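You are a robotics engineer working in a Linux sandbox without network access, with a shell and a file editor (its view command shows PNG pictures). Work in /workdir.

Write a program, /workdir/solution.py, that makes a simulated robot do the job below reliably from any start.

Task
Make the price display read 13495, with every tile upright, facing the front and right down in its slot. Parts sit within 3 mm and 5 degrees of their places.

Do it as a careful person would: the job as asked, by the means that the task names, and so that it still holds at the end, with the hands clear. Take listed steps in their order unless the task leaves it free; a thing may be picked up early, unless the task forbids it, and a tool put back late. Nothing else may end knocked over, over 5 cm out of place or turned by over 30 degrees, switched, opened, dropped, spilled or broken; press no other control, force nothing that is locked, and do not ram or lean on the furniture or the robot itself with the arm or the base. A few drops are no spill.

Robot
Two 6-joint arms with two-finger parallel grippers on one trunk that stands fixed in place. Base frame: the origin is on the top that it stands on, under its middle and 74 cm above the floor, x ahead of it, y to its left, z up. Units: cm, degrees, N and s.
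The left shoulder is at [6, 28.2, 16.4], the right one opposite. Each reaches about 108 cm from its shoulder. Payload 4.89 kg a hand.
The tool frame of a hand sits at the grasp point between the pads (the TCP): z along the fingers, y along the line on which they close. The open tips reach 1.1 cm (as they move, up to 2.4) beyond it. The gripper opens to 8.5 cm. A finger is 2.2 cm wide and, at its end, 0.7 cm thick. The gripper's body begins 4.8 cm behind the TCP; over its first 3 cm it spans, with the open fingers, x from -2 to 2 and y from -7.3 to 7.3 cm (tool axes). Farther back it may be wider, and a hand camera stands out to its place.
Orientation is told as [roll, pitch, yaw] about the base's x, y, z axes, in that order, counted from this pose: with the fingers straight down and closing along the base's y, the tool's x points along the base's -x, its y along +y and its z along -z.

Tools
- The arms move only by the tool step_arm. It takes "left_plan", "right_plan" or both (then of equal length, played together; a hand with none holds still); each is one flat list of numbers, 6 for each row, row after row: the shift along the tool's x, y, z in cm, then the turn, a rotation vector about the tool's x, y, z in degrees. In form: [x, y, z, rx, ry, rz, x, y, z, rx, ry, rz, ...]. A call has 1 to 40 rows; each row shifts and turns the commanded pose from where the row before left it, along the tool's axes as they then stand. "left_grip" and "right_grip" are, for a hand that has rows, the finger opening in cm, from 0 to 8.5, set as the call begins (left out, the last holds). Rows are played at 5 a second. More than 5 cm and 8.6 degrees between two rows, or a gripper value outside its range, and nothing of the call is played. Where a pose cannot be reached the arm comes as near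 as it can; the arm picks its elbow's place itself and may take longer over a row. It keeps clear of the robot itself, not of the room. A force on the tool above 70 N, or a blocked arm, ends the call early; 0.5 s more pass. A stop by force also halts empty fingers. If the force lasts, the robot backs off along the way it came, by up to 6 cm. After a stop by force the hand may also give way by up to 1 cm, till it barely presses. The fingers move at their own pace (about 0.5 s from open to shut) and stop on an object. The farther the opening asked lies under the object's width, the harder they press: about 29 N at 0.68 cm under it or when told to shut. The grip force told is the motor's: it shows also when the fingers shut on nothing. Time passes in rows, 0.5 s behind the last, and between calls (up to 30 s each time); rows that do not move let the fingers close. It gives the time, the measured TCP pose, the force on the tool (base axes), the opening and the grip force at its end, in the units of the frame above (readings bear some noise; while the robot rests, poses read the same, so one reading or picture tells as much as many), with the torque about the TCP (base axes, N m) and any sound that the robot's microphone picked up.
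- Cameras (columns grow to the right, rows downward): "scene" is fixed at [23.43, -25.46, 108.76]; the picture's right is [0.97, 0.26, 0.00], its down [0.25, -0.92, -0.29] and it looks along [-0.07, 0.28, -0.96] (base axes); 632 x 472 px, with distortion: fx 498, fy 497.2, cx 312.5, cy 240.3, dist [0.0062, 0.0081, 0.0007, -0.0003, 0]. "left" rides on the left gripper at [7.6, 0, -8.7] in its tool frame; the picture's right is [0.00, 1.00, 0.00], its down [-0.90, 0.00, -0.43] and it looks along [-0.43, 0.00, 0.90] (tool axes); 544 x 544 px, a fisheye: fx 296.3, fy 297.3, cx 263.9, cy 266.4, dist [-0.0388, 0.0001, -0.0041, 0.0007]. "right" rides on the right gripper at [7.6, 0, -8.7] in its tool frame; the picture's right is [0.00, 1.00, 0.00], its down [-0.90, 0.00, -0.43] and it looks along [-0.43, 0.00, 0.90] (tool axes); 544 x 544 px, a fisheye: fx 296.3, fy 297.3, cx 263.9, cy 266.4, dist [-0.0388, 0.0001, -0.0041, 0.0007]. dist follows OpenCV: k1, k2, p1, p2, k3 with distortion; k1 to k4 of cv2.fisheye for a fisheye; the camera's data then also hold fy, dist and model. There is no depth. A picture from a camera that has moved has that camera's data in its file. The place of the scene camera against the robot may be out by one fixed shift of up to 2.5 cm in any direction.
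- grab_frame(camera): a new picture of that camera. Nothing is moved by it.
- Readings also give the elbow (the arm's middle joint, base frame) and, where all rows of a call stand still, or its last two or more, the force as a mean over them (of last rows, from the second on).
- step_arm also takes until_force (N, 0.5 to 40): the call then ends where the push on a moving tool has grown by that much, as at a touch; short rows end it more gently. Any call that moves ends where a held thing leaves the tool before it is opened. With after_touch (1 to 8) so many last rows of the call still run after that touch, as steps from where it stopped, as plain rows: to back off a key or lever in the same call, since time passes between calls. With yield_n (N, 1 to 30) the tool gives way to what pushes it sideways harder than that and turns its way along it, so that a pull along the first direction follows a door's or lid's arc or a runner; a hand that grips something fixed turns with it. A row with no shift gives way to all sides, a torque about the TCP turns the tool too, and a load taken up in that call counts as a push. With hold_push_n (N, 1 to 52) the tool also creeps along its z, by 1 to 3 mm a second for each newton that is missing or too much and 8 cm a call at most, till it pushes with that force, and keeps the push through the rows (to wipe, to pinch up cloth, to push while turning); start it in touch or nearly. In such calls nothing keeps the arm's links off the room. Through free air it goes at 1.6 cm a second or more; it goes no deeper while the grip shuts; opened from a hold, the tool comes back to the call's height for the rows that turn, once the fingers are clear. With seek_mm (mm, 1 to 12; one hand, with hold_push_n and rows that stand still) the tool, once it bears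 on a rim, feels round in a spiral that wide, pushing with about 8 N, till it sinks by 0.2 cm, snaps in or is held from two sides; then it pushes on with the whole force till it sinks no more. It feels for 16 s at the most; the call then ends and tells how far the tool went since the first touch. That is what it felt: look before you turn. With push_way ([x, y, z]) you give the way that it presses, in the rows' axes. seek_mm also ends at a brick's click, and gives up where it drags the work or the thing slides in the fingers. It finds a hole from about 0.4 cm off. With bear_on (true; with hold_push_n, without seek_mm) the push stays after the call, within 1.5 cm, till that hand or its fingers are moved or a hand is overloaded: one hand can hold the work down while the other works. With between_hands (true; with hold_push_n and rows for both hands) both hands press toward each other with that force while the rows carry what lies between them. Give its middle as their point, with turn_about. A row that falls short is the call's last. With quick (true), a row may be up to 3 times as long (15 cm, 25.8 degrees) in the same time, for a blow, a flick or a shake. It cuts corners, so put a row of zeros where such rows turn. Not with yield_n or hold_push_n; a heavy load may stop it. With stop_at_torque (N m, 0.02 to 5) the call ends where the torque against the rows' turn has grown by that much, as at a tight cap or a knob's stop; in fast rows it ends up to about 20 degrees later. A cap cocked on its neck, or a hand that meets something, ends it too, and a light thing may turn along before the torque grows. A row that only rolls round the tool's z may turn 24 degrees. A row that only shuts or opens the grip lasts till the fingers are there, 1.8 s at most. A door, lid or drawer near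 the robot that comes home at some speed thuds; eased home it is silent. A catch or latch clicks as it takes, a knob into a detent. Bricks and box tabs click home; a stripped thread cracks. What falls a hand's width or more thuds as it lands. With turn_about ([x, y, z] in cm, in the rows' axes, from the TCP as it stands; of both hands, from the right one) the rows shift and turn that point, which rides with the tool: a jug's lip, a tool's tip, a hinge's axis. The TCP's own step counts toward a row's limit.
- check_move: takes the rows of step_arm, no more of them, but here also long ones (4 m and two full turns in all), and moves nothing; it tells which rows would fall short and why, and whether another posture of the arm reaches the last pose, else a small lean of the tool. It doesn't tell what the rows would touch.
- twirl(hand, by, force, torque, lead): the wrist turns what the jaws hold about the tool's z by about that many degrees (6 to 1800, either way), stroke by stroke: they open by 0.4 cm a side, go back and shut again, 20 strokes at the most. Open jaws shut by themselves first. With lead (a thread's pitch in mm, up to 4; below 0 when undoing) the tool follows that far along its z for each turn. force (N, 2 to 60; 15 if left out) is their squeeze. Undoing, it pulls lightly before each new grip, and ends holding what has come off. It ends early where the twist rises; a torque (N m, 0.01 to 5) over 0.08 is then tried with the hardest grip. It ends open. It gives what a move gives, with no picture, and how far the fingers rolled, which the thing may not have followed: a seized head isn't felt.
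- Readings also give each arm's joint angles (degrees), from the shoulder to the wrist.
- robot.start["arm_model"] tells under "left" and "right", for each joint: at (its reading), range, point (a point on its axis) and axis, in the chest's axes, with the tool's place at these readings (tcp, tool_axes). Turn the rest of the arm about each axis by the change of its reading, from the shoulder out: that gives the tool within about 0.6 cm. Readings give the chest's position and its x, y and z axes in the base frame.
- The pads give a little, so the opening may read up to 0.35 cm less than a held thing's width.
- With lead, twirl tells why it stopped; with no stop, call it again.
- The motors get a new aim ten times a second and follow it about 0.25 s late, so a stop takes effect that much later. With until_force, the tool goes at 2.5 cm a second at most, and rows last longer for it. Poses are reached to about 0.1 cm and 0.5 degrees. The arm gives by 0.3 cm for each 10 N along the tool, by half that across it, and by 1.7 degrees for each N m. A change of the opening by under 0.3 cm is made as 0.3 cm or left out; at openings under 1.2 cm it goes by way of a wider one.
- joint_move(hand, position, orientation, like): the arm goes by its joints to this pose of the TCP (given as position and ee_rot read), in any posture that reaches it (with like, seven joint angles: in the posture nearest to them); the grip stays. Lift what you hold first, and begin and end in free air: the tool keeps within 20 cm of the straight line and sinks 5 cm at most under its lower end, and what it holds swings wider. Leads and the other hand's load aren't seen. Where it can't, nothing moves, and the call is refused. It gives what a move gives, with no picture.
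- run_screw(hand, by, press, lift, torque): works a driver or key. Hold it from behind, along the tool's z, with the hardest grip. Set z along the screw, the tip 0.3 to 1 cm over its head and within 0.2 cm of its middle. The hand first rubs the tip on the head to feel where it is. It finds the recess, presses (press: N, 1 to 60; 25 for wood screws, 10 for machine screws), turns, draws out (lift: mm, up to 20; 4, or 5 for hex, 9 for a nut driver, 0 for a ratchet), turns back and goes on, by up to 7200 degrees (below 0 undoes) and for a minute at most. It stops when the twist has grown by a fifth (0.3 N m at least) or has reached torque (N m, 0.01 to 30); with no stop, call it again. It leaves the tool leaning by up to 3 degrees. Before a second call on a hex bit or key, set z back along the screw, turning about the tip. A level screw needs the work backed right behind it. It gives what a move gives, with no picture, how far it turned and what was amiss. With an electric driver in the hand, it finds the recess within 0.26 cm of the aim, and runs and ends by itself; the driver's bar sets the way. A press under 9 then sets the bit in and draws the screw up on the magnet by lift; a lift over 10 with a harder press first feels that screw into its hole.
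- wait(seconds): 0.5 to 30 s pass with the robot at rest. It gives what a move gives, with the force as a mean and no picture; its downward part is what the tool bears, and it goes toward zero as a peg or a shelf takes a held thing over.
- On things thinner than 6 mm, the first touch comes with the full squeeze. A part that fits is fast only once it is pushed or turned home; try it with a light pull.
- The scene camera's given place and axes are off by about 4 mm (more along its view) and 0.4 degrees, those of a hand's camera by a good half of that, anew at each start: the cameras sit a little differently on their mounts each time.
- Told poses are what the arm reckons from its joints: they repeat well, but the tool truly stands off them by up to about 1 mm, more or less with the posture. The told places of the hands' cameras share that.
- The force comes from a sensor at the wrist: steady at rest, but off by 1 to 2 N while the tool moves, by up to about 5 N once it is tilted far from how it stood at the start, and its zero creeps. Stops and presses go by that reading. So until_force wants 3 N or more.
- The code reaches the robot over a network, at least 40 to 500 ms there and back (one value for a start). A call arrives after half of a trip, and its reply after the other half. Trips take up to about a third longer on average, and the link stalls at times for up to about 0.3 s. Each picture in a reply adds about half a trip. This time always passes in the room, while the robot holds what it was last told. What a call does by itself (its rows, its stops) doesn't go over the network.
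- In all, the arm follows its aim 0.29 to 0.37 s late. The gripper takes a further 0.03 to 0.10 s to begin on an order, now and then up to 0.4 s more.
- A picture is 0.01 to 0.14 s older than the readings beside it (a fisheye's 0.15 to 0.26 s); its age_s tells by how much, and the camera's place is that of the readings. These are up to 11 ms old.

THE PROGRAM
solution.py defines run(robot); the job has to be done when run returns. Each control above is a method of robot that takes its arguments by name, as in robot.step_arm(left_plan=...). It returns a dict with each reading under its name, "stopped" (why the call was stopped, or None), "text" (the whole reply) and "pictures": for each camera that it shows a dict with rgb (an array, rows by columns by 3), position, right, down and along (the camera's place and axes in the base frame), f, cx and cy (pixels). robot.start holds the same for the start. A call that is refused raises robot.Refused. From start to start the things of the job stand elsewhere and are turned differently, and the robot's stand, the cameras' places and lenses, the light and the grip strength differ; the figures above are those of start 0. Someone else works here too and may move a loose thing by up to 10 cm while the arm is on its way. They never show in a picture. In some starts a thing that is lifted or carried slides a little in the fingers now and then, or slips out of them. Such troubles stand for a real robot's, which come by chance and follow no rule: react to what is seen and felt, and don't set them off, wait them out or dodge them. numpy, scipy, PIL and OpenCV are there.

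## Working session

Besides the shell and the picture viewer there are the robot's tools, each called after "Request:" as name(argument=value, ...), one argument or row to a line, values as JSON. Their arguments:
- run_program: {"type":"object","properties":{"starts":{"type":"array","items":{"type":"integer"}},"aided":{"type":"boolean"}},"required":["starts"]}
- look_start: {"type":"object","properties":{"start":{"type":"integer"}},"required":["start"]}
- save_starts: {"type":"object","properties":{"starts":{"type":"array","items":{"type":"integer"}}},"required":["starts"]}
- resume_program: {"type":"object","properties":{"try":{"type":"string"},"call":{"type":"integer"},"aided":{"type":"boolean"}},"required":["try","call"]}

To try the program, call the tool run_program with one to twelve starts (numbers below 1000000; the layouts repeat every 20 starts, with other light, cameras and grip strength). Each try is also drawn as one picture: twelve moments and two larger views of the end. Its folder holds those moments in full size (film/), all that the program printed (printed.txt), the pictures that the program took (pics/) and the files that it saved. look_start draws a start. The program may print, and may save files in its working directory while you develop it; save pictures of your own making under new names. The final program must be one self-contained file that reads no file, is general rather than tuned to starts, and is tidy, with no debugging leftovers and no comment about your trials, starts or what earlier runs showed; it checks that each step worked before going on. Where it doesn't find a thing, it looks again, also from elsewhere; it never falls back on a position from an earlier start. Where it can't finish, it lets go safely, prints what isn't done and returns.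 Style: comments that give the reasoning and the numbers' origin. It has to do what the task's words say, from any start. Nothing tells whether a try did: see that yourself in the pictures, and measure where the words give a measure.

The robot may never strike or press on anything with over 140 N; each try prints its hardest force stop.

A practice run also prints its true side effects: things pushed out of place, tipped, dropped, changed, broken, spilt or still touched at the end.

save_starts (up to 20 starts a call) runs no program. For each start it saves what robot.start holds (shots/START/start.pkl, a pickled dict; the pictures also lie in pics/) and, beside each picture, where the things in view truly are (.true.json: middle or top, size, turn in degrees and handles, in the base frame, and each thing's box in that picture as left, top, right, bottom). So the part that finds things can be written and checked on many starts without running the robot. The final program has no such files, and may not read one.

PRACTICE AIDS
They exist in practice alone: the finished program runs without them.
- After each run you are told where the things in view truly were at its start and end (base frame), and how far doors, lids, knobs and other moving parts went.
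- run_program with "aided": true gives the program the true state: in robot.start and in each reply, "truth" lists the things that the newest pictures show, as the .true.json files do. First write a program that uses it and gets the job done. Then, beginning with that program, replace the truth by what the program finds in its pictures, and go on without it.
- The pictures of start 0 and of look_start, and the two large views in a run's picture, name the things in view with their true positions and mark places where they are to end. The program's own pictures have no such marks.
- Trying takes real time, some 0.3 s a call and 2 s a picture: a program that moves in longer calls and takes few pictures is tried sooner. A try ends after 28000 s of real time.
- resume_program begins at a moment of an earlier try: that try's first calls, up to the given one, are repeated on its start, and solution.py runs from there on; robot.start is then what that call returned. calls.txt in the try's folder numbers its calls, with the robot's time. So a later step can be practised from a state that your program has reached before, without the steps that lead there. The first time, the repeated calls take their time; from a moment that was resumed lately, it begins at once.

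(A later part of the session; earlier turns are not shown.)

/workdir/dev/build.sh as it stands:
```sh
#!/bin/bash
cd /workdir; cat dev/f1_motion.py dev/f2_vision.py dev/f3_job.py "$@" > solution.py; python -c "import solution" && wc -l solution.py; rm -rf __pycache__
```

View /workdir/runs/019_start43/film.png

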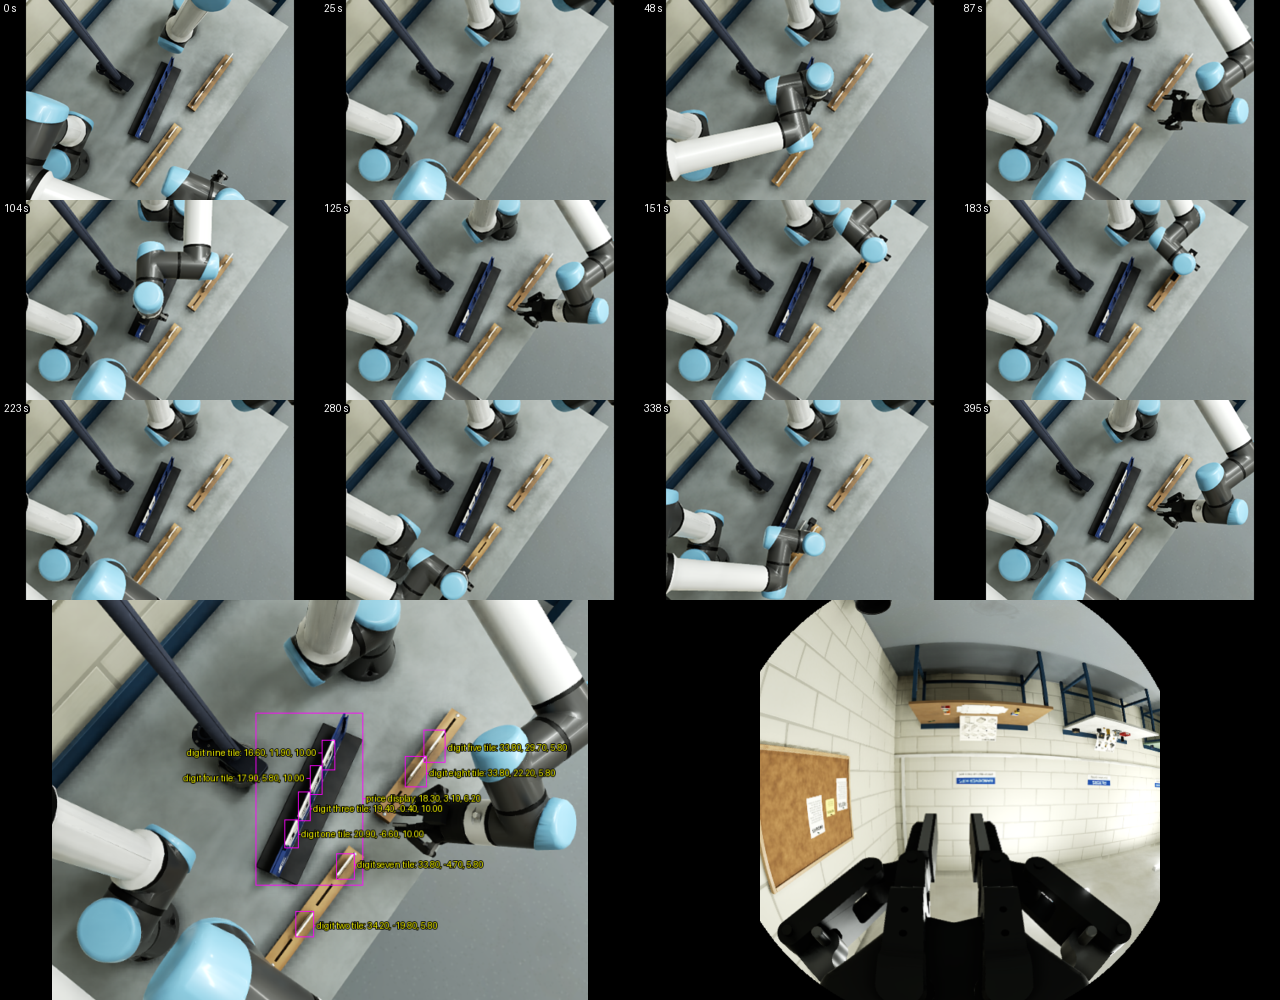

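```bash
cd /workdir; cat dev/e_hook.py; cat dev/rsum.py; dev/build.sh dev/trace.py dev/e_hook.py
```

```text
_sight = Job.sight_foot
def _dropping(self, arm, slot, hold, height_known):
    if not hasattr(self, 'dropped'):
        self.dropped, self.rng = set(), np.random.default_rng(int(abs(self.display[0]) * 1000) + SEED)
        self.slots = self.rng.choice(5, COUNT, replace=False)
    if slot not in self.dropped and slot in self.slots and len(self.heights) == slot:
        self.dropped.add(slot)
        show = self.showing_pose(foot_of(arm.held), slot, hold); top = raised(arm.pose, show[2])
        way = between(arm.pose, top, 3, 8) + between(top, show, 3, 8)
        k = self.rng.integers(2, len(way) - 1)
        self.carry(arm, *way[:k], step=3.1)
        arm.move(*way[k:k + 3], step=3.1, grip=1.0, rest=1)
        log('DROP', PRICE[slot], arm.point, k, len(way))
        self.carry(arm, arm.pose, grip=0.0, rest=2)
    return _sight(self, arm, slot, hold, height_known)
Job.sight_foot = _dropping
SEED, COUNT, TRIES = 1, 2, 6
import sys,glob,re,os,math
for d in sorted(glob.glob(f'/workdir/runs/{sys.argv[1]}_start*'),key=lambda d:int(d.split('start')[1])):
    L=open(d+'/log.txt').read().split('\n'); out=''; nv=0
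    for i,l in enumerate(L):
        if l.startswith('DROP'): out+='\n  L%d drop '%i+l[5]+': '
        elif l.startswith('SETBACK') and 'slipped' in l: out+='s@%d '%i
        elif l.startswith('SETBACK') and 'does not stand' in l: pass
        elif l.startswith('SETBACK'): out+='!'+l[8:40].replace('the ','')+'@%d! '%i
        elif l.startswith('move') and ' view_spot ' in l and ' 70. ' not in l: nv+=1
        elif l.startswith('found'):
            A=eval(l[l.index('['):])
            out+='F%d(%s z%.1f tilt%d roll%d) '%(nv,l.split()[1][0],A[3][2],math.degrees(math.acos(min(1,abs(A[2][2])))),math.degrees(math.asin(min(1,abs(A[1][2]))))); nv=0
        elif l.startswith('=== pickup'): out+='P'+l.split(']')[1].split()[0]+' '
        elif l.startswith('=== drag'): out+='DRAG '
        elif l.startswith('passed'): out+='pass '
        elif l.startswith('lowered'): out+='ok '
        elif l.startswith('NOT IN'): out+='NOTIN '
        elif l.startswith('BLOCKED'): out+='B '
        elif l.startswith('put back'): out+='LAY '
        elif l.startswith('pressed'): out+='PRESS '
        elif 'MISS' in l and 'draw_clear' not in l: out+='MISS@%d '%i
    sh=[float(l.split()[-1]) for l in L if l.startswith('refit')]; cal=[l.split()[-2] for l in L if l.startswith('calibrated')]
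    print(d.split('start')[-1],open(d+'/printed.txt').read().strip().split('\n')[-1][:24],'cal',*cal,'min',min(sh[1:] or [0]),'|',out.strip())
1467 solution.py
```

Request:
run_program(
  starts=[48,49,50,51,52,53,54,55],
  aided=true,
)

```text
start 48: the program ran to its end; ended at 439 s after 176 calls; force stops 0; side effects: none; picture: runs/020_start48/film.png
truly, at the start (base frame, cm): price display middle [21.7, 9.0, 6.2], turned 90.0 degrees; digit one tile middle [33.8, 14.7, 5.8], turned 90.0 degrees; digit three tile middle [34.2, 37.2, 5.8], turned 90.0 degrees; digit four tile middle [34.2, -12.3, 5.8], turned 90.0 degrees; digit nine tile middle [34.2, -27.3, 5.8], turned 90.0 degrees; digit five tile middle [33.8, 29.7, 5.8], turned 90.0 degrees; digit two tile middle [34.2, -19.8, 5.8], turned 90.0 degrees; digit seven tile middle [33.8, -4.7, 5.8], turned 90.0 degrees; digit eight tile middle [33.8, 22.2, 5.8], turned 90.0 degrees
truly, at the end (base frame, cm): price display middle [21.7, 9.0, 6.2], turned 90.0 degrees; digit one tile middle [22.0, -1.0, 10.0], turned 90.0 degrees; digit three tile middle [22.0, 5.2, 10.0], turned 90.0 degrees; digit four tile middle [22.0, 11.6, 10.0], turned 90.0 degrees; digit nine tile middle [21.9, 17.9, 10.0], turned 90.0 degrees; digit five tile middle [21.9, 24.2, 10.0], turned 90.0 degrees
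Setback: the tile slipped out of the fingers
Setback: the tile slipped out of the fingers
Setback: tile 9 does not stand in its rack
Done.

start 49: the program ran to its end; ended at 783 s after 267 calls; force stops 0; side effects: none; picture: runs/020_start49/film.png
truly, at the start (base frame, cm): price display middle [15.3, 7.1, 6.2], turned 94.0 degrees; digit one tile middle [28.8, 19.8, 5.8], turned 90.0 degrees; digit three tile middle [29.2, 42.3, 5.8], turned 90.0 degrees; digit four tile middle [29.2, -7.2, 5.8], turned 90.0 degrees; digit nine tile middle [29.2, -22.2, 5.8], turned 90.0 degrees; digit five tile middle [28.8, 34.8, 5.8], turned 90.0 degrees; digit eight tile middle [28.8, 27.3, 5.8], turned 90.0 degrees; digit seven tile middle [28.8, 0.3, 5.8], turned 90.0 degrees; digit two tile middle [29.2, -14.7, 5.8], turned 90.0 degrees
truly, at the end (base frame, cm): price display middle [15.3, 7.1, 6.2], turned 94.0 degrees; digit one tile middle [16.3, -2.9, 10.0], turned 94.0 degrees; digit three tile middle [15.8, 3.4, 10.0], turned 95.0 degrees; digit four tile middle [15.4, 9.6, 10.0], turned 94.0 degrees; digit nine tile middle [14.8, 16.0, 10.0], turned 94.0 degrees; digit five tile middle [24.2, 13.1, 0.2], turned 10.0 degrees
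Setback: the tile slipped out of the fingers
Setback: tile 4 does not stand in its rack
Setback: the tile slipped out of the fingers
Setback: tile 9 does not stand in its rack
Setback: the tile slipped out of the fingers
Setback: tile 5 does not stand in its rack
Setback: the fingers had no room beside tile 5
Setback: the fingers had no room beside tile 5
Setback: the fingers did not close on the tile
Setback: the fingers did not close on the tile
Not done: the digits [5] are not seen to be down in their slots.

start 50: the program ran to its end; ended at 1445 s after 480 calls; force stops 0; side effects: none; picture: runs/020_start50/film.png
truly, at the start (base frame, cm): price display middle [17.2, 8.1, 6.2], turned 96.0 degrees; digit one tile middle [28.8, 19.7, 5.8], turned 90.0 degrees; digit three tile middle [29.2, 42.2, 5.8], turned 90.0 degrees; digit four tile middle [29.2, -7.3, 5.8], turned 90.0 degrees; digit nine tile middle [29.2, -22.3, 5.8], turned 90.0 degrees; digit five tile middle [28.8, 34.7, 5.8], turned 90.0 degrees; digit seven tile middle [28.8, 0.3, 5.8], turned 90.0 degrees; digit two tile middle [29.2, -14.8, 5.8], turned 90.0 degrees; digit eight tile middle [28.8, 27.2, 5.8], turned 90.0 degrees
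truly, at the end (base frame, cm): price display middle [17.2, 8.1, 6.2], turned 96.0 degrees; digit one tile middle [18.4, -1.9, 10.0], turned 95.0 degrees; digit three tile middle [17.8, 4.4, 10.0], turned 96.0 degrees; digit four tile middle [17.2, 10.8, 10.0], turned 96.0 degrees; digit nine tile middle [16.5, 17.1, 10.0], turned 96.0 degrees; digit five tile middle [15.9, 23.4, 10.0], turned 96.0 degrees
Setback: tile 1 is not to be seen
Setback: tile 1 is not to be seen
Setback: tile 1 is not to be seen
Done.

start 51: the program ran to its end; ended at 586 s after 207 calls; force stops 0; side effects: none; picture: runs/020_start51/film.png
truly, at the start (base frame, cm): price display middle [22.1, 16.6, 6.2], turned 93.0 degrees; digit one tile middle [38.8, 24.7, 5.8], turned 90.0 degrees; digit three tile middle [39.2, 47.2, 5.8], turned 90.0 degrees; digit four tile middle [39.2, -2.3, 5.8], turned 90.0 degrees; digit nine tile middle [39.2, -17.3, 5.8], turned 90.0 degrees; digit five tile middle [38.8, 39.7, 5.8], turned 90.0 degrees; digit seven tile middle [38.8, 5.3, 5.8], turned 90.0 degrees; digit eight tile middle [38.8, 32.2, 5.8], turned 90.0 degrees; digit two tile middle [39.2, -9.8, 5.8], turned 90.0 degrees
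truly, at the end (base frame, cm): price display middle [22.1, 16.6, 6.2], turned 93.0 degrees; digit one tile middle [22.9, 6.6, 10.0], turned 93.0 degrees; digit three tile middle [22.6, 12.9, 10.0], turned 93.0 degrees; digit four tile middle [31.3, 4.6, 1.1], turned 81.0 degrees; digit nine tile middle [21.8, 25.4, 10.0], turned 93.0 degrees; digit five tile middle [21.4, 31.8, 10.0], turned 93.0 degrees
Setback: the tile slipped out of the fingers
Setback: tile 4 does not stand in its rack
Setback: the fingers did not close on the tile
Setback: the fingers did not close on the tile
Setback: the fingers did not close on the tile
Setback: the fingers did not close on the tile
Not done: the digits [4] are not seen to be down in their slots.

start 52: the program ran to its end; ended at 522 s after 202 calls; force stops 0; side effects: none; picture: runs/020_start52/film.png
truly, at the start (base frame, cm): price display middle [26.2, 7.1, 6.2], turned 75.0 degrees; digit one tile middle [43.8, 14.7, 5.8], turned 90.0 degrees; digit three tile middle [44.2, 37.2, 5.8], turned 90.0 degrees; digit four tile middle [44.2, -12.3, 5.8], turned 90.0 degrees; digit nine tile middle [44.2, -27.3, 5.8], turned 90.0 degrees; digit five tile middle [43.8, 29.7, 5.8], turned 90.0 degrees; digit two tile middle [44.2, -19.8, 5.8], turned 90.0 degrees; digit eight tile middle [43.8, 22.2, 5.8], turned 90.0 degrees; digit seven tile middle [43.8, -4.7, 5.8], turned 90.0 degrees
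truly, at the end (base frame, cm): price display middle [26.2, 7.1, 6.2], turned 75.0 degrees; digit one tile middle [33.5, -8.2, 0.2], turned 119.0 degrees; digit three tile middle [25.5, 3.5, 10.0], turned 75.0 degrees; digit four tile middle [27.2, 9.6, 10.0], turned 75.0 degrees; digit nine tile middle [28.7, 15.7, 10.0], turned 75.0 degrees; digit five tile middle [30.4, 21.8, 10.0], turned 75.0 degrees
Setback: the tile slipped out of the fingers
Setback: tile 1 does not stand in its rack
Setback: the fingers did not close on the tile
Setback: the fingers did not close on the tile
Setback: the tile slipped out of the fingers
Setback: the tile slipped out of the fingers
Not done: the digits [1] are not seen to be down in their slots.

start 53: the program ran to its end; ended at 960 s after 317 calls; force stops 0; side effects: none; picture: runs/020_start53/film.png
truly, at the start (base frame, cm): price display middle [13.2, -3.4, 6.2], turned 88.0 degrees; digit one tile middle [23.8, 9.7, 5.8], turned 90.0 degrees; digit three tile middle [24.2, 32.2, 5.8], turned 90.0 degrees; digit four tile middle [24.2, -17.3, 5.8], turned 90.0 degrees; digit nine tile middle [24.2, -32.3, 5.8], turned 90.0 degrees; digit five tile middle [23.8, 24.7, 5.8], turned 90.0 degrees; digit two tile middle [24.2, -24.8, 5.8], turned 90.0 degrees; digit seven tile middle [23.8, -9.7, 5.8], turned 90.0 degrees; digit eight tile middle [23.8, 17.2, 5.8], turned 90.0 degrees
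truly, at the end (base frame, cm): price display middle [13.2, -3.4, 6.2], turned 88.0 degrees; digit one tile middle [13.0, -13.5, 10.0], turned 88.0 degrees; digit three tile middle [13.2, -7.1, 10.0], turned 88.0 degrees; digit four tile middle [13.5, -0.8, 10.0], turned 88.0 degrees; digit nine tile middle [13.8, 5.5, 10.0], turned 88.0 degrees; digit five tile middle [14.0, 11.8, 10.0], turned 88.0 degrees
Setback: the tile slipped out of the fingers
Setback: tile 1 does not stand in its rack
Setback: the tile slipped out of the fingers
Setback: tile 3 does not stand in its rack
Setback: tile 3 is not to be seen
Setback: tile 3 is not to be seen
Done.

start 54: the program ran to its end; ended at 380 s after 152 calls; force stops 0; side effects: none; picture: runs/020_start54/film.png
truly, at the start (base frame, cm): price display middle [19.7, 5.7, 6.2], turned 88.0 degrees; digit one tile middle [33.8, 19.7, 5.8], turned 90.0 degrees; digit three tile middle [34.2, 42.2, 5.8], turned 90.0 degrees; digit four tile middle [34.2, -7.3, 5.8], turned 90.0 degrees; digit nine tile middle [34.2, -22.3, 5.8], turned 90.0 degrees; digit five tile middle [33.8, 34.7, 5.8], turned 90.0 degrees; digit two tile middle [34.2, -14.8, 5.8], turned 90.0 degrees; digit seven tile middle [33.8, 0.3, 5.8], turned 90.0 degrees; digit eight tile middle [33.8, 27.2, 5.8], turned 90.0 degrees
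truly, at the end (base frame, cm): price display middle [19.7, 5.7, 6.2], turned 88.0 degrees; digit one tile middle [19.6, -4.4, 10.0], turned 88.0 degrees; digit three tile middle [19.8, 1.9, 10.0], turned 88.0 degrees; digit four tile middle [20.0, 8.3, 10.0], turned 88.0 degrees; digit nine tile middle [20.2, 14.6, 10.0], turned 88.0 degrees; digit five tile middle [20.4, 20.9, 10.0], turned 88.0 degrees
Setback: the tile slipped out of the fingers
Setback: the tile slipped out of the fingers
Done.

start 55: the program ran to its end; ended at 670 s after 303 calls; force stops 0; side effects: none; picture: runs/020_start55/film.png
truly, at the start (base frame, cm): price display middle [22.5, 6.3, 6.2], turned 83.0 degrees; digit one tile middle [33.8, 14.7, 5.8], turned 90.0 degrees; digit three tile middle [34.2, 37.2, 5.8], turned 90.0 degrees; digit four tile middle [34.2, -12.3, 5.8], turned 90.0 degrees; digit nine tile middle [34.2, -27.3, 5.8], turned 90.0 degrees; digit five tile middle [33.8, 29.7, 5.8], turned 90.0 degrees; digit two tile middle [34.2, -19.8, 5.8], turned 90.0 degrees; digit seven tile middle [33.8, -4.7, 5.8], turned 90.0 degrees; digit eight tile middle [33.8, 22.2, 5.8], turned 90.0 degrees
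truly, at the end (base frame, cm): price display middle [22.5, 6.3, 6.2], turned 83.0 degrees; digit one tile middle [21.5, -3.7, 10.0], turned 83.0 degrees; digit three tile middle [22.3, 2.5, 10.0], turned 83.0 degrees; digit four tile middle [23.0, 8.9, 10.0], turned 83.0 degrees; digit nine tile middle [23.8, 15.1, 10.0], turned 83.0 degrees; digit five tile middle [24.5, 21.4, 10.0], turned 83.0 degrees
Setback: the tile slipped out of the fingers
Setback: tile 3 does not stand in its rack
Setback: the tile slipped out of the fingers
Setback: tile 4 does not stand in its rack
Done.
```

```bash
cd /workdir; python dev/rsum.py 020; echo; grep -n "SETBACK\|^found\|===\|close_on\|take_fallen\|DROP" runs/020_start49/log.txt | tail -48 | cut -c1-200
```

```text
48 Done. cal 0.89 min 0.66 | ok 
  L54 drop 3: s@58 ok ok 
  L114 drop 9: s@118 F4(9 z2.3 tilt68 roll2) P5.7 pass ok ok
49 Not done: the digits [5] cal 0.91 min 0.72 | ok ok s@77 F4(4 z1.3 tilt76 roll1) P5.7 pass ok 
  L141 drop 9: s@145 F4(9 z0.2 tilt90 roll0) P5.7 pass ok 
  L210 drop 5: s@214 F3(N z0.2 tilt90 roll0) DRAG !fingers had no room beside t@243! F4(N z0.2 tilt90 roll0) DRAG !fingers had no room beside t@266! F4(N z0.2 tilt90 roll0) P5.7 !fingers did not close on the@289! F4(N z0.2 tilt90 roll0) P5.7 !fingers did not close on the@314!
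50 Done. cal 0.73 min 0.54 | B B B B B B B B B B B B B B NOTIN ok !tile 1 is not to be seen@197! !tile 1 is not to be seen@251! !tile 1 is not to be seen@311! B B B B B B ok ok ok ok F82(N z0.9 tilt86 roll9) P5.7 pass ok
51 Not done: the digits [4] cal 0.89 min 0.72 | ok ok 
  L86 drop 4: s@90 F4(4 z1.0 tilt80 roll2) P5.7 !fingers did not close on the@119! F4(4 z1.0 tilt80 roll2) P5.7 !fingers did not close on the@141! ok ok F4(4 z1.1 tilt80 roll2) P5.7 !fingers did not close on the@206! F4(4 z0.9 tilt80 roll2) P5.7 !fingers did not close on the@226!
52 Not done: the digits [1] cal 0.86 min 0.63 | L33 drop 1: s@37 F4(1 z1.2 tilt88 roll18) P5.7 !fingers did not close on the@66! F4(1 z1.1 tilt89 roll19) P5.7 !fingers did not close on the@92! ok ok ok ok F4(1 z1.1 tilt90 roll18) P5.7 s@204 F4(1 z0.2 tilt90 roll0) P5.7 s@227
53 Done. cal 0.78 min 0.59 | L33 drop 1: s@37 F4(1 z6.7 tilt14 roll12) P0.4 ok 
  L87 drop 3: s@91 !tile 3 is not to be seen@142! !tile 3 is not to be seen@189! ok ok ok F52(3 z3.8 tilt43 roll0) P5.7 pass ok
54 Done. cal 0.78 min 0.68 | ok 
  L54 drop 3: s@58 ok 
  L93 drop 4: s@97 ok ok ok
55 Done. cal 0.85 min 0.38 | B B B B B B B B B B B B B B NOTIN ok 
  L161 drop 3: s@165 F4(3 z4.2 tilt37 roll0) P5.7 pass pass ok 
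  L242 drop 4: s@246 F4(4 z2.2 tilt81 roll1) P5.7 pass ok ok ok

106:move left take_fallen [  24.72    3.93   26.   -178.52    1.71    1.28] -> [24.75  3.91 26.1 ] [1.3, 1.7, -178.5] F [0.3, 0.0, -0.4] op 5.72 t 294.3   
113:move right close_on [ 33.95  -2.5   31.25 180.     0.   -37.57] -> [33.96 -2.45 31.29] [-37.8, 0.1, 179.9] F [-1.1, 1.9, -1.2] op 0.4 t 314.6   
133:=== plan 3 right (0, -15)
138:move right close_on [ 29.02 -22.65  10.09  89.88 -15.     0.  ] -> [ 29.03 -22.66  10.15] [0.0, -14.9, 89.9] F [-0.8, 0.3, 0.0] op 0.4 t 364.1   
142:DROP 9 [ 25.73 -11.87  27.36] 6 19
146:SETBACK the tile slipped out of the fingers
150:=== plan 3 right (0, -15)
153:SETBACK tile 9 does not stand in its rack
167:found 9 [[0.0, -0.0, 1.0], [-0.02, 1.0, -0.0], [-1.0, -0.02, -0.0], [20.79, -19.32, 0.2]]
168:=== pickup right [ 20.8 -19.3   2.1   1.3   0.    0. ] 5.7
169:move right take_fallen [ 20.79 -19.32  24.     1.29   0.     0.  ] -> [ 20.83 -19.32  23.99] [-0.1, 0.2, 1.5] F [0.0, -0.2, 0.1] op 6.93 t 422.9   
170:move right take_fallen [ 20.79 -19.32   7.06   1.29   0.     0.  ] -> [ 20.75 -19.36   7.03] [-0.1, 0.2, 1.5] F [-0.1, 0.4, 0.3] op 6.93 t 425.9   
171:move right take_fallen [ 20.79 -19.32   1.26   1.29   0.     0.  ] -> [ 20.84 -19.29   1.68] [0.0, 0.1, 1.5] F [-0.4, 0.3, 1.6] op 6.93 t 431.1 stopped in row 20 (right hand): the forc  
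172:move right take_fallen [ 20.79 -19.32   1.93   1.29   0.     0.  ] -> [ 20.82 -19.32   1.96] [-0.1, 0.1, 1.5] F [-0.2, 0.2, -0.4] op 6.93 t 432.6   
173:move right close_on [ 20.79 -19.32   1.93   1.29   0.     0.  ] -> [ 20.81 -19.32   2.03] [0.0, 0.1, 1.5] F [-1.1, 0.1, 2.6] op 5.72 t 434.6   
174:move right take_fallen [ 20.79 -19.32   4.43   1.29   0.     0.  ] -> [ 20.77 -19.32   4.44] [-0.1, 0.2, 1.5] F [-0.3, 0.5, -0.8] op 5.72 t 436.7   
175:move right take_fallen [ 20.79 -19.32  26.     1.29   0.     0.  ] -> [ 20.71 -19.34  26.  ] [-0.1, 0.2, 1.5] F [-0.7, 0.1, -1.1] op 5.68 t 439.9   
182:move left close_on [ 33.94   2.9   30.9   -0.    -0.   -45.04] -> [34.    2.86 30.88] [-45.1, -0.1, 0.3] F [-0.4, 0.3, -0.8] op 0.4 t 457.8   
202:=== plan 4 left (0, -30)
207:move left close_on [ 28.93  33.69  10.13  89.48 -30.     0.  ] -> [28.98 33.72 10.14] [0.0, -29.9, 89.5] F [0.6, -0.1, 1.4] op 0.4 t 521.4   
211:DROP 5 [22.83 20.94 27.32] 7 14
215:SETBACK the tile slipped out of the fingers
219:=== plan 4 left (0, -30)
222:SETBACK tile 5 does not stand in its rack
237:found None [[-0.0, 0.0, -1.0], [1.0, 0.05, -0.0], [0.05, -1.0, -0.0], [23.54, 14.29, 0.2]]
242:=== drag
244:SETBACK the fingers had no room beside tile 5
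260:found None [[0.0, -0.0, -1.0], [1.0, 0.09, 0.0], [0.09, -1.0, -0.0], [24.33, 10.92, 0.2]]
265:=== drag
267:SETBACK the fingers had no room beside tile 5
282:found None [[-0.0, 0.0, -1.0], [0.98, 0.18, 0.0], [0.18, -0.98, 0.0], [24.27, 13.09, 0.2]]
283:=== pickup left [ 24.9   9.6   2.3 -79.8  15.    0. ] 5.7
284:move left take_fallen [ 25.3    7.34  24.   -79.85  15.     0.  ] -> [25.26  7.37 23.98] [-0.1, 15.0, -79.7] F [0.7, -0.2, 0.1] op 6.93 t 701.6   
285:move left take_fallen [ 25.12   8.36   7.11 -79.85  15.     0.  ] -> [25.16  8.36  7.14] [-0.1, 15.0, -79.7] F [0.4, 0.2, 0.6] op 6.93 t 704.8   
286:move left take_fallen [ 24.85   9.84   1.5  -79.85  15.     0.  ] -> [24.97  9.63  2.53] [-0.1, 15.0, -79.8] F [0.5, -0.3, 0.4] op 6.93 t 709.6 stopped in row 19 (left hand): the force  
287:move left take_fallen [ 24.91   9.51   2.75 -79.85  15.     0.  ] -> [24.96  9.48  2.72] [-0.1, 15.0, -79.7] F [0.4, 0.1, 0.3] op 6.93 t 711.0   
288:move left close_on [ 24.91   9.51   2.75 -79.85  15.     0.  ] -> [24.97  9.48  2.75] [-0.1, 15.0, -79.7] F [0.7, -0.5, 0.0] op 4.73 t 712.9   
289:move left close_on [ 25.3    7.34  10.97 -79.85  15.     0.  ] -> [25.3   7.35 11.03] [-0.1, 15.0, -79.7] F [0.3, 0.0, -0.1] op 7.33 t 716.4   
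290:SETBACK the fingers did not close on the tile
307:found None [[0.0, -0.0, -1.0], [0.98, 0.18, -0.0], [0.18, -0.98, -0.0], [24.26, 13.1, 0.2]]
308:=== pickup left [ 24.9   9.6   2.3 -79.9  15.    0. ] 5.7
309:move left take_fallen [ 25.28   7.36  24.   -79.89  15.     0.  ] -> [25.24  7.43 24.  ] [0.0, 15.3, -80.1] F [0.8, -0.4, 0.4] op 6.93 t 755.2   
310:move left take_fallen [ 25.1    8.37   7.11 -79.89  15.     0.  ] -> [25.07  8.35  7.11] [-0.3, 14.7, -80.2] F [0.4, -0.7, 0.8] op 6.93 t 758.1   
311:move left take_fallen [ 24.84   9.85   1.5  -79.89  15.     0.  ] -> [24.92  9.57  2.52] [-0.4, 14.7, -80.2] F [0.7, 0.0, 1.6] op 6.93 t 762.9 stopped in row 19 (left hand): the force  
312:move left take_fallen [ 24.9    9.52   2.77 -79.89  15.     0.  ] -> [24.83  9.5   2.75] [-0.2, 14.7, -80.2] F [0.6, 0.4, -0.2] op 6.93 t 764.4   
313:move left close_on [ 24.9    9.52   2.77 -79.89  15.     0.  ] -> [24.84  9.5   2.75] [-0.2, 14.7, -80.2] F [0.6, 0.3, 0.4] op 4.73 t 766.5   
314:move left close_on [ 25.28   7.36  10.97 -79.89  15.     0.  ] -> [25.27  7.34 10.97] [-0.2, 14.7, -80.2] F [1.1, 0.2, -0.4] op 7.33 t 770.0   
315:SETBACK the fingers did not close on the tile
```

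```bash
cd /workdir; head -60 runs/020_start50/log.txt | cut -c1-220; cat dev/trace.py
```

```text
move right work [ 56.  -24.5  70.    0.  -70.    0. ] -> [ 55.92 -24.57  70.04] [-0.4, -70.1, 0.4] F [1.8, -0.6, 0.0] op 8.53 t 4.2   
move left work [ 56.   24.5  70.    0.  -70.    0. ] -> [55.95 24.55 69.98] [-0.2, -69.9, 0.1] F [0.0, -1.8, -0.9] op 8.53 t 8.2   
move left find_display [ 34.   8.  42. -90.   0.   0.] -> [34.03  7.97 41.96] [0.0, 0.0, -89.9] F [0.1, 0.4, 0.5] op 8.53 t 13.6   
move left find_display [  52.   14.   32. -168.  -25.    0.] -> [52.12 14.05 32.  ] [0.0, -24.9, -168.0] F [-0.3, 1.5, 0.7] op 8.53 t 17.4   
move left park [ 56.   24.5  70.    0.  -70.    0. ] -> [55.98 24.57 70.04] [0.1, -70.1, -0.1] F [0.4, -1.9, -0.9] op 8.53 t 24.8   
move right find_display [34. -8. 42. 90.  0.  0.] -> [33.98 -7.91 41.97] [0.1, -0.1, 89.9] F [-0.6, 0.6, 0.5] op 8.53 t 30.2   
move right find_display [ 52. -14.  32. 168. -25.   0.] -> [ 52.09 -13.98  32.  ] [0.2, -25.1, 167.9] F [-1.3, 0.6, -0.8] op 8.53 t 33.9   
tiles {7: [28.5, 0.5, 5.8], 3: [29.0, 42.5, 5.8], 5: [28.6, 34.9, 5.8], 1: [28.6, 20.0, 5.8], 2: [29.0, -14.4, 5.8], 9: [29.0, -21.7, 5.8], 8: [28.6, 27.6, 5.8], 4: [29.0, -6.9, 5.8]}
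seek 0.67 [16.5 10.  96. ]
refit [ 0.24  0.63 -0.22] [16.74 10.63 95.78] share 0.57
move right calibrate [ 24.7   11.43  21.   172.   -10.     0.  ] -> [24.7  11.42 20.97] [-0.2, -10.0, 172.3] F [-0.1, -0.4, 0.3] op 8.53 t 39.3   
move right calibrate [22.31 15.21 21.   95.78  0.    0.  ] -> [22.37 15.23 20.95] [-0.2, 0.2, 95.6] F [-0.3, 0.0, 0.4] op 8.53 t 42.8   
move right calibrate [24.7  11.43 23.    5.78  0.    0.  ] -> [24.69 11.47 23.04] [0.2, 0.1, 5.9] F [-0.6, 0.3, -0.1] op 8.53 t 46.8   
move right calibrate [ 23.11   7.25  21.   -84.22   0.     0.  ] -> [23.1   7.24 21.02] [0.0, 0.0, -84.4] F [-0.7, 0.5, 0.0] op 8.53 t 50.7   
move right park [ 56.  -24.5  70.    0.  -70.    0. ] -> [ 55.92 -24.45  70.14] [0.0, -69.8, -0.2] F [1.7, -0.5, -0.1] op 8.53 t 56.5   
move left calibrate [  24.7    11.43   21.   -164.22  -10.      0.  ] -> [24.65 11.42 20.98] [0.1, -9.9, -164.1] F [0.1, 0.8, 0.8] op 8.53 t 63.6   
move left calibrate [ 23.11   7.25  21.   -84.22   0.     0.  ] -> [23.14  7.17 21.02] [-0.1, -0.3, -84.3] F [0.7, 0.6, 0.4] op 8.53 t 67.4   
move left calibrate [24.7  11.43 23.    5.78  0.    0.  ] -> [24.74 11.43 23.09] [0.0, -0.1, 5.7] F [0.2, -0.1, 0.1] op 8.53 t 71.3   
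move left calibrate [22.31 15.21 21.   95.78  0.    0.  ] -> [22.32 15.2  20.99] [0.3, 0.1, 95.7] F [0.4, -0.2, 0.4] op 8.53 t 75.3   
calibrated [16.99 10.2  95.79  0.35  0.12 -0.17 -0.19 -0.13 -0.22 -0.17 -0.09 -0.28 -0.08 -0.14  0.15] 0.73 12
tiles {7: [28.8, 0.2, 5.8], 2: [29.3, -14.7, 5.8], 9: [29.3, -22.3, 5.8], 5: [28.8, 34.8, 5.8], 3: [29.1, 42.4, 5.8], 1: [29.0, 19.6, 5.8], 8: [28.8, 27.3, 5.8], 4: [29.3, -7.2, 5.8]}
move left face_display [  36.89   12.22   24.   -164.21  -40.      0.  ] -> [36.9  12.25 24.01] [-0.4, -39.9, -163.8] F [-0.8, 2.5, 1.2] op 8.53 t 85.8   
refit [-0.04  0.24  0.35] [16.95 10.44 96.14] share 0.63
heights {}
=== plan 0 left (0, 0)
move left take_from_rack [37.96 19.65 20.   90.    0.    0.  ] -> [37.95 19.63 19.99] [-0.1, -0.3, 89.8] F [0.2, 0.0, 0.2] op 3.04 t 94.8   
inspect 1 0.97 [28.81 19.63  5.81] [-0.1 -2.2  0.1]
move left take_from_rack [28.96 19.63 16.   90.14  0.    0.  ] -> [28.9  19.64 16.02] [0.1, 0.1, 90.3] F [0.7, 0.2, 0.6] op 3.04 t 96.6   
move left take_from_rack [28.96 19.63  9.91 90.14  0.    0.  ] -> [28.97 19.65  9.92] [0.2, 0.1, 90.2] F [0.2, 0.2, 0.2] op 3.0 t 99.8   
move left close_on [28.96 19.63  9.91 90.14  0.    0.  ] -> [28.97 19.65  9.93] [0.2, 0.1, 90.2] F [0.6, -0.2, 0.5] op 0.41 t 101.4   
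move left take_from_rack [28.96 19.63 12.41 90.14  0.    0.  ] -> [28.95 19.65 12.43] [0.2, 0.1, 90.2] F [0.5, 0.2, -0.4] op 0.41 t 102.8   
move left sight_foot [21.    0.87 27.12 96.14  0.    0.  ] -> [21.    0.91 27.2 ] [0.2, 0.3, 96.2] F [0.3, 0.5, 0.3] op 0.41 t 106.4   
drop -0.18
refit [-0.06 -0.11 -0.2 ] [16.89 10.33 95.94] share 0.59
move left insert [18.12  0.45 25.45 95.94  0.    0.  ] -> [18.09  0.46 25.44] [-0.1, -0.1, 96.2] F [0.1, 0.1, 0.3] op 0.41 t 108.2   
move left insert [18.12  0.45 22.55 95.94  0.    0.  ] -> [18.19  0.45 22.6 ] [-0.1, -0.1, 95.7] F [0.5, 0.4, 0.2] op 0.41 t 110.6   
refit [ 0.   -0.01 -0.05] [16.9  10.31 95.88] share 0.65
move left insert [18.12  0.44 19.95 95.88  0.    0.  ] -> [18.18  0.49 21.8 ] [-0.1, -0.1, 95.7] F [-0.1, 0.4, 0.4] op 0.41 t 113.2 stopped in row 8 (left hand): the force   
BLOCKED
move left insert [18.12  0.44 21.81 95.88  0.    0.  ] -> [18.18  0.49 21.8 ] [-0.1, -0.1, 95.7] F [0.3, 0.6, 0.7] op 0.41 t 114.6   
move left insert [18.12  0.44 23.01 95.88  0.    0.  ] -> [18.12  0.42 22.93] [-0.1, -0.1, 95.7] F [0.5, 0.5, -0.4] op 0.41 t 115.6   
move left sight_foot [20.9   0.73 27.4  95.88  0.    0.  ] -> [20.95  0.76 27.42] [0.3, 0.2, 95.7] F [-0.1, 1.0, 0.1] op 0.41 t 117.4   
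drop -0.48
refit [-0.    0.01  0.03] [16.89 10.32 95.91] share 0.54
move left insert [18.13  0.32 25.9  95.91  0.    0.  ] -> [18.16  0.28 25.91] [0.1, 0.2, 96.2] F [0.3, 0.4, 0.1] op 0.41 t 119.2   
move left insert [18.13  0.32 23.   95.91  0.    0.  ] -> [18.16  0.29 23.05] [0.1, 0.2, 96.2] F [0.0, 0.3, 0.3] op 0.41 t 121.6   
refit [ 0.   -0.   -0.03] [16.89 10.32 95.88] share 0.65
move left insert [18.13  0.32 20.4  95.88  0.    0.  ] -> [18.19  0.27 21.79] [0.1, 0.2, 96.2] F [0.4, 0.6, 1.3] op 0.41 t 124.8 stopped in row 10 (left hand): the force  
BLOCKED
move left insert [18.13  0.32 21.8  95.88  0.    0.  ] -> [18.19  0.27 21.79] [0.1, 0.2, 96.2] F [0.4, 0.5, 1.0] op 0.41 t 126.2   
move left insert [18.13  0.32 23.   95.88  0.    0.  ] -> [18.08  0.34 22.98] [-0.3, -0.2, 95.7] F [0.3, 0.7, 0.1] op 0.41 t 127.2   
move left insert [18.15  0.12 22.99 95.88  0.    0.  ] -> [18.17  0.14 22.99] [-0.3, -0.2, 95.7] F [0.6, 0.9, 0.0] op 0.41 t 128.6   
refit [0.   0.   0.02] [16.9  10.32 95.9 ] share 0.64
move left insert [18.15  0.12 20.39 95.9   0.    0.  ] -> [18.17  0.1  21.79] [-0.3, -0.2, 95.7] F [0.1, 0.4, 0.7] op 0.41 t 131.6 stopped in row 9 (left hand): the force   
BLOCKED
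move left insert [18.15  0.12 21.79 95.9   0.    0.  ] -> [18.18  0.1  21.79] [-0.2, -0.2, 95.7] F [0.1, 0.6, 0.6] op 0.41 t 133.0   
move left insert [18.15  0.12 22.99 95.9   0.    0.  ] -> [18.11  0.18 22.95] [0.1, 0.2, 95.7] F [0.0, 0.3, -0.3] op 0.41 t 134.0   
move left insert [18.11  0.52 22.99 95.9   0.    0.  ] -> [18.11  0.54 23.04] [0.1, 0.2, 96.2] F [0.2, -0.1, -0.1] op 0.41 t 135.4   
refit [-0.01 -0.   -0.03] [16.89 10.32 95.88] share 0.64
move left insert [18.1   0.51 20.39 95.88  0.    0.  ] -> [18.08  0.48 21.8 ] [0.1, 0.2, 96.2] F [0.2, 0.7, 0.8] op 0.41 t 138.6 stopped in row 10 (left hand): the force  


import pickle, sys
def log(*a): print(*a, file=open('log.txt', 'a'))
np.set_printoptions(suppress=True, linewidth=200)
def _caller():
    f = sys._getframe(2)
    while f.f_code.co_name in ('carry', 'travel', '<listcomp>', '<genexpr>', '_w', 'view_display', 'survey'): f = f.f_back
    return f.f_code.co_name
def _wrap(owner, name, after):
    inner = owner[name] if isinstance(owner, dict) else getattr(owner, name)
    def _w(*a, **k):
        r = inner(*a, **k)
        after(r, _caller(), *a, **k)
        return r
    if isinstance(owner, dict): owner[name] = _w
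    else: setattr(owner, name, _w)
_last = {}
_wrap(Arm, 'read', lambda r, c, arm, reply: _last.update(reply=reply))
def _moved(r, c, arm, *way, **k):
    q = _last['reply']
    log('move', arm.side, c, way[-1].round(2), '->', arm.point, q[arm.side + '_ee_rot'], 'F', q[arm.side + '_force'], 'op', arm.opening, 't', q['clock'], (q['stopped'] or '')[:40], 'MISS' if not r and not q['stopped'] else '', q.get('sound', ''))
    if c == 'insert' and not r and k.get('until_force') == TOUCH: log('BLOCKED')
    if c == 'draw_clear' and 'hold_push_n' in k: log('=== drag')
_wrap(Arm, 'move', _moved)
def _look(self, arm):
    r = self.robot.grab_frame(camera=arm.side)
    tag = {'view_spot': 'lost', 'face_display': 'read', 'sight_foot': 'front', 'insert': 'hover', 'calibrate': 'cal', 'read_held': 'turn'}.get(sys._getframe(1).f_code.co_name) or (lambda: _caller())()
    pic = dict(r['pictures'][arm.side]); pic['rgb'] = cv2.imencode('.png', pic['rgb'])[1]
    pickle.dump(dict(tag=tag, side=arm.side, pic=pic, truth=r.get('truth'), point=arm.point, axes=arm.axes, pose=arm.pose, opening=arm.opening), open('shots.pkl', 'ab'))
    return View(arm.side, r['pictures'][arm.side], arm.point, arm.axes, arm.opening)
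Workplace.look = _look
G = globals()
_wrap(G, 'fit', lambda r, c, v, m, g, *a: log('calibrated', r[0].round(2), round(r[1], 2), len(v)) if c == 'calibrate' else log('refit', (r[0] - g).round(2), r[0].round(2), 'share', round(r[1], 2)) if c == 'refit_display' else None)
_wrap(G, 'seek_display', lambda r, c, *a: log('seek', round(r[0], 2), r[1]))
_wrap(G, 'find_corner', lambda r, c, *a: log('drop', round(r, 2)))
_wrap(G, 'fit_tile', lambda r, c, *a: log('fitted', round(r[0], 2), r[1].round(1)) if r[0] > 0.6 else None)
_wrap(G, 'read_tile', lambda r, c, *a: log('read tile', r[0]))
_wrap(G, 'align_digit', lambda r, c, v, m, d, *a: log('inspect', d, round(r[2], 2), r[0].round(2), Rotation.from_matrix(r[1]).as_rotvec(degrees=True).round(1)) if c == 'inspect' else None)
_wrap(Workplace, 'note_tiles', lambda r, c, j, v: log('tiles', {d: h.round(1).tolist() for d, h in j.homes.items()}))
_wrap(Workplace, 'read_display', lambda r, c, j: log('heights', {s: round(float(h), 2) for s, h in j.heights.items()}))
_wrap(Workplace, 'seek_loose', lambda r, c, j, d, s: log('found', d if r[1] else None, r[0][:3].T.round(2).tolist()))
_wrap(Job, 'plan', lambda r, c, j, s: log('=== plan', s, r[0].side, r[1]))
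_wrap(Job, 'plan_pickup', lambda r, c, j, s, t: r and log('=== pickup', r[0].side, r[1][2].round(1), r[2]))
_wrap(Job, 'pass_on', lambda r, c, j, a, s: log('passed', r.side, r.held[:3].T.round(1).tolist()))
_wrap(Job, 'meet', lambda r, c, j, a, v: log('meet', c, None if r is None else r.round()))
_wrap(Job, 'insert', lambda r, c, *a: log('lowered' if r else 'NOT IN'))
_wrap(Job, 'lay_down', lambda r, c, *a: log('put back'))
_wrap(Job, 'press_home', lambda r, c, *a: log('pressed'))
def _setback(self, why):
    Exception.__init__(self, why); log('SETBACK', why)
Setback.__init__ = _setback
```

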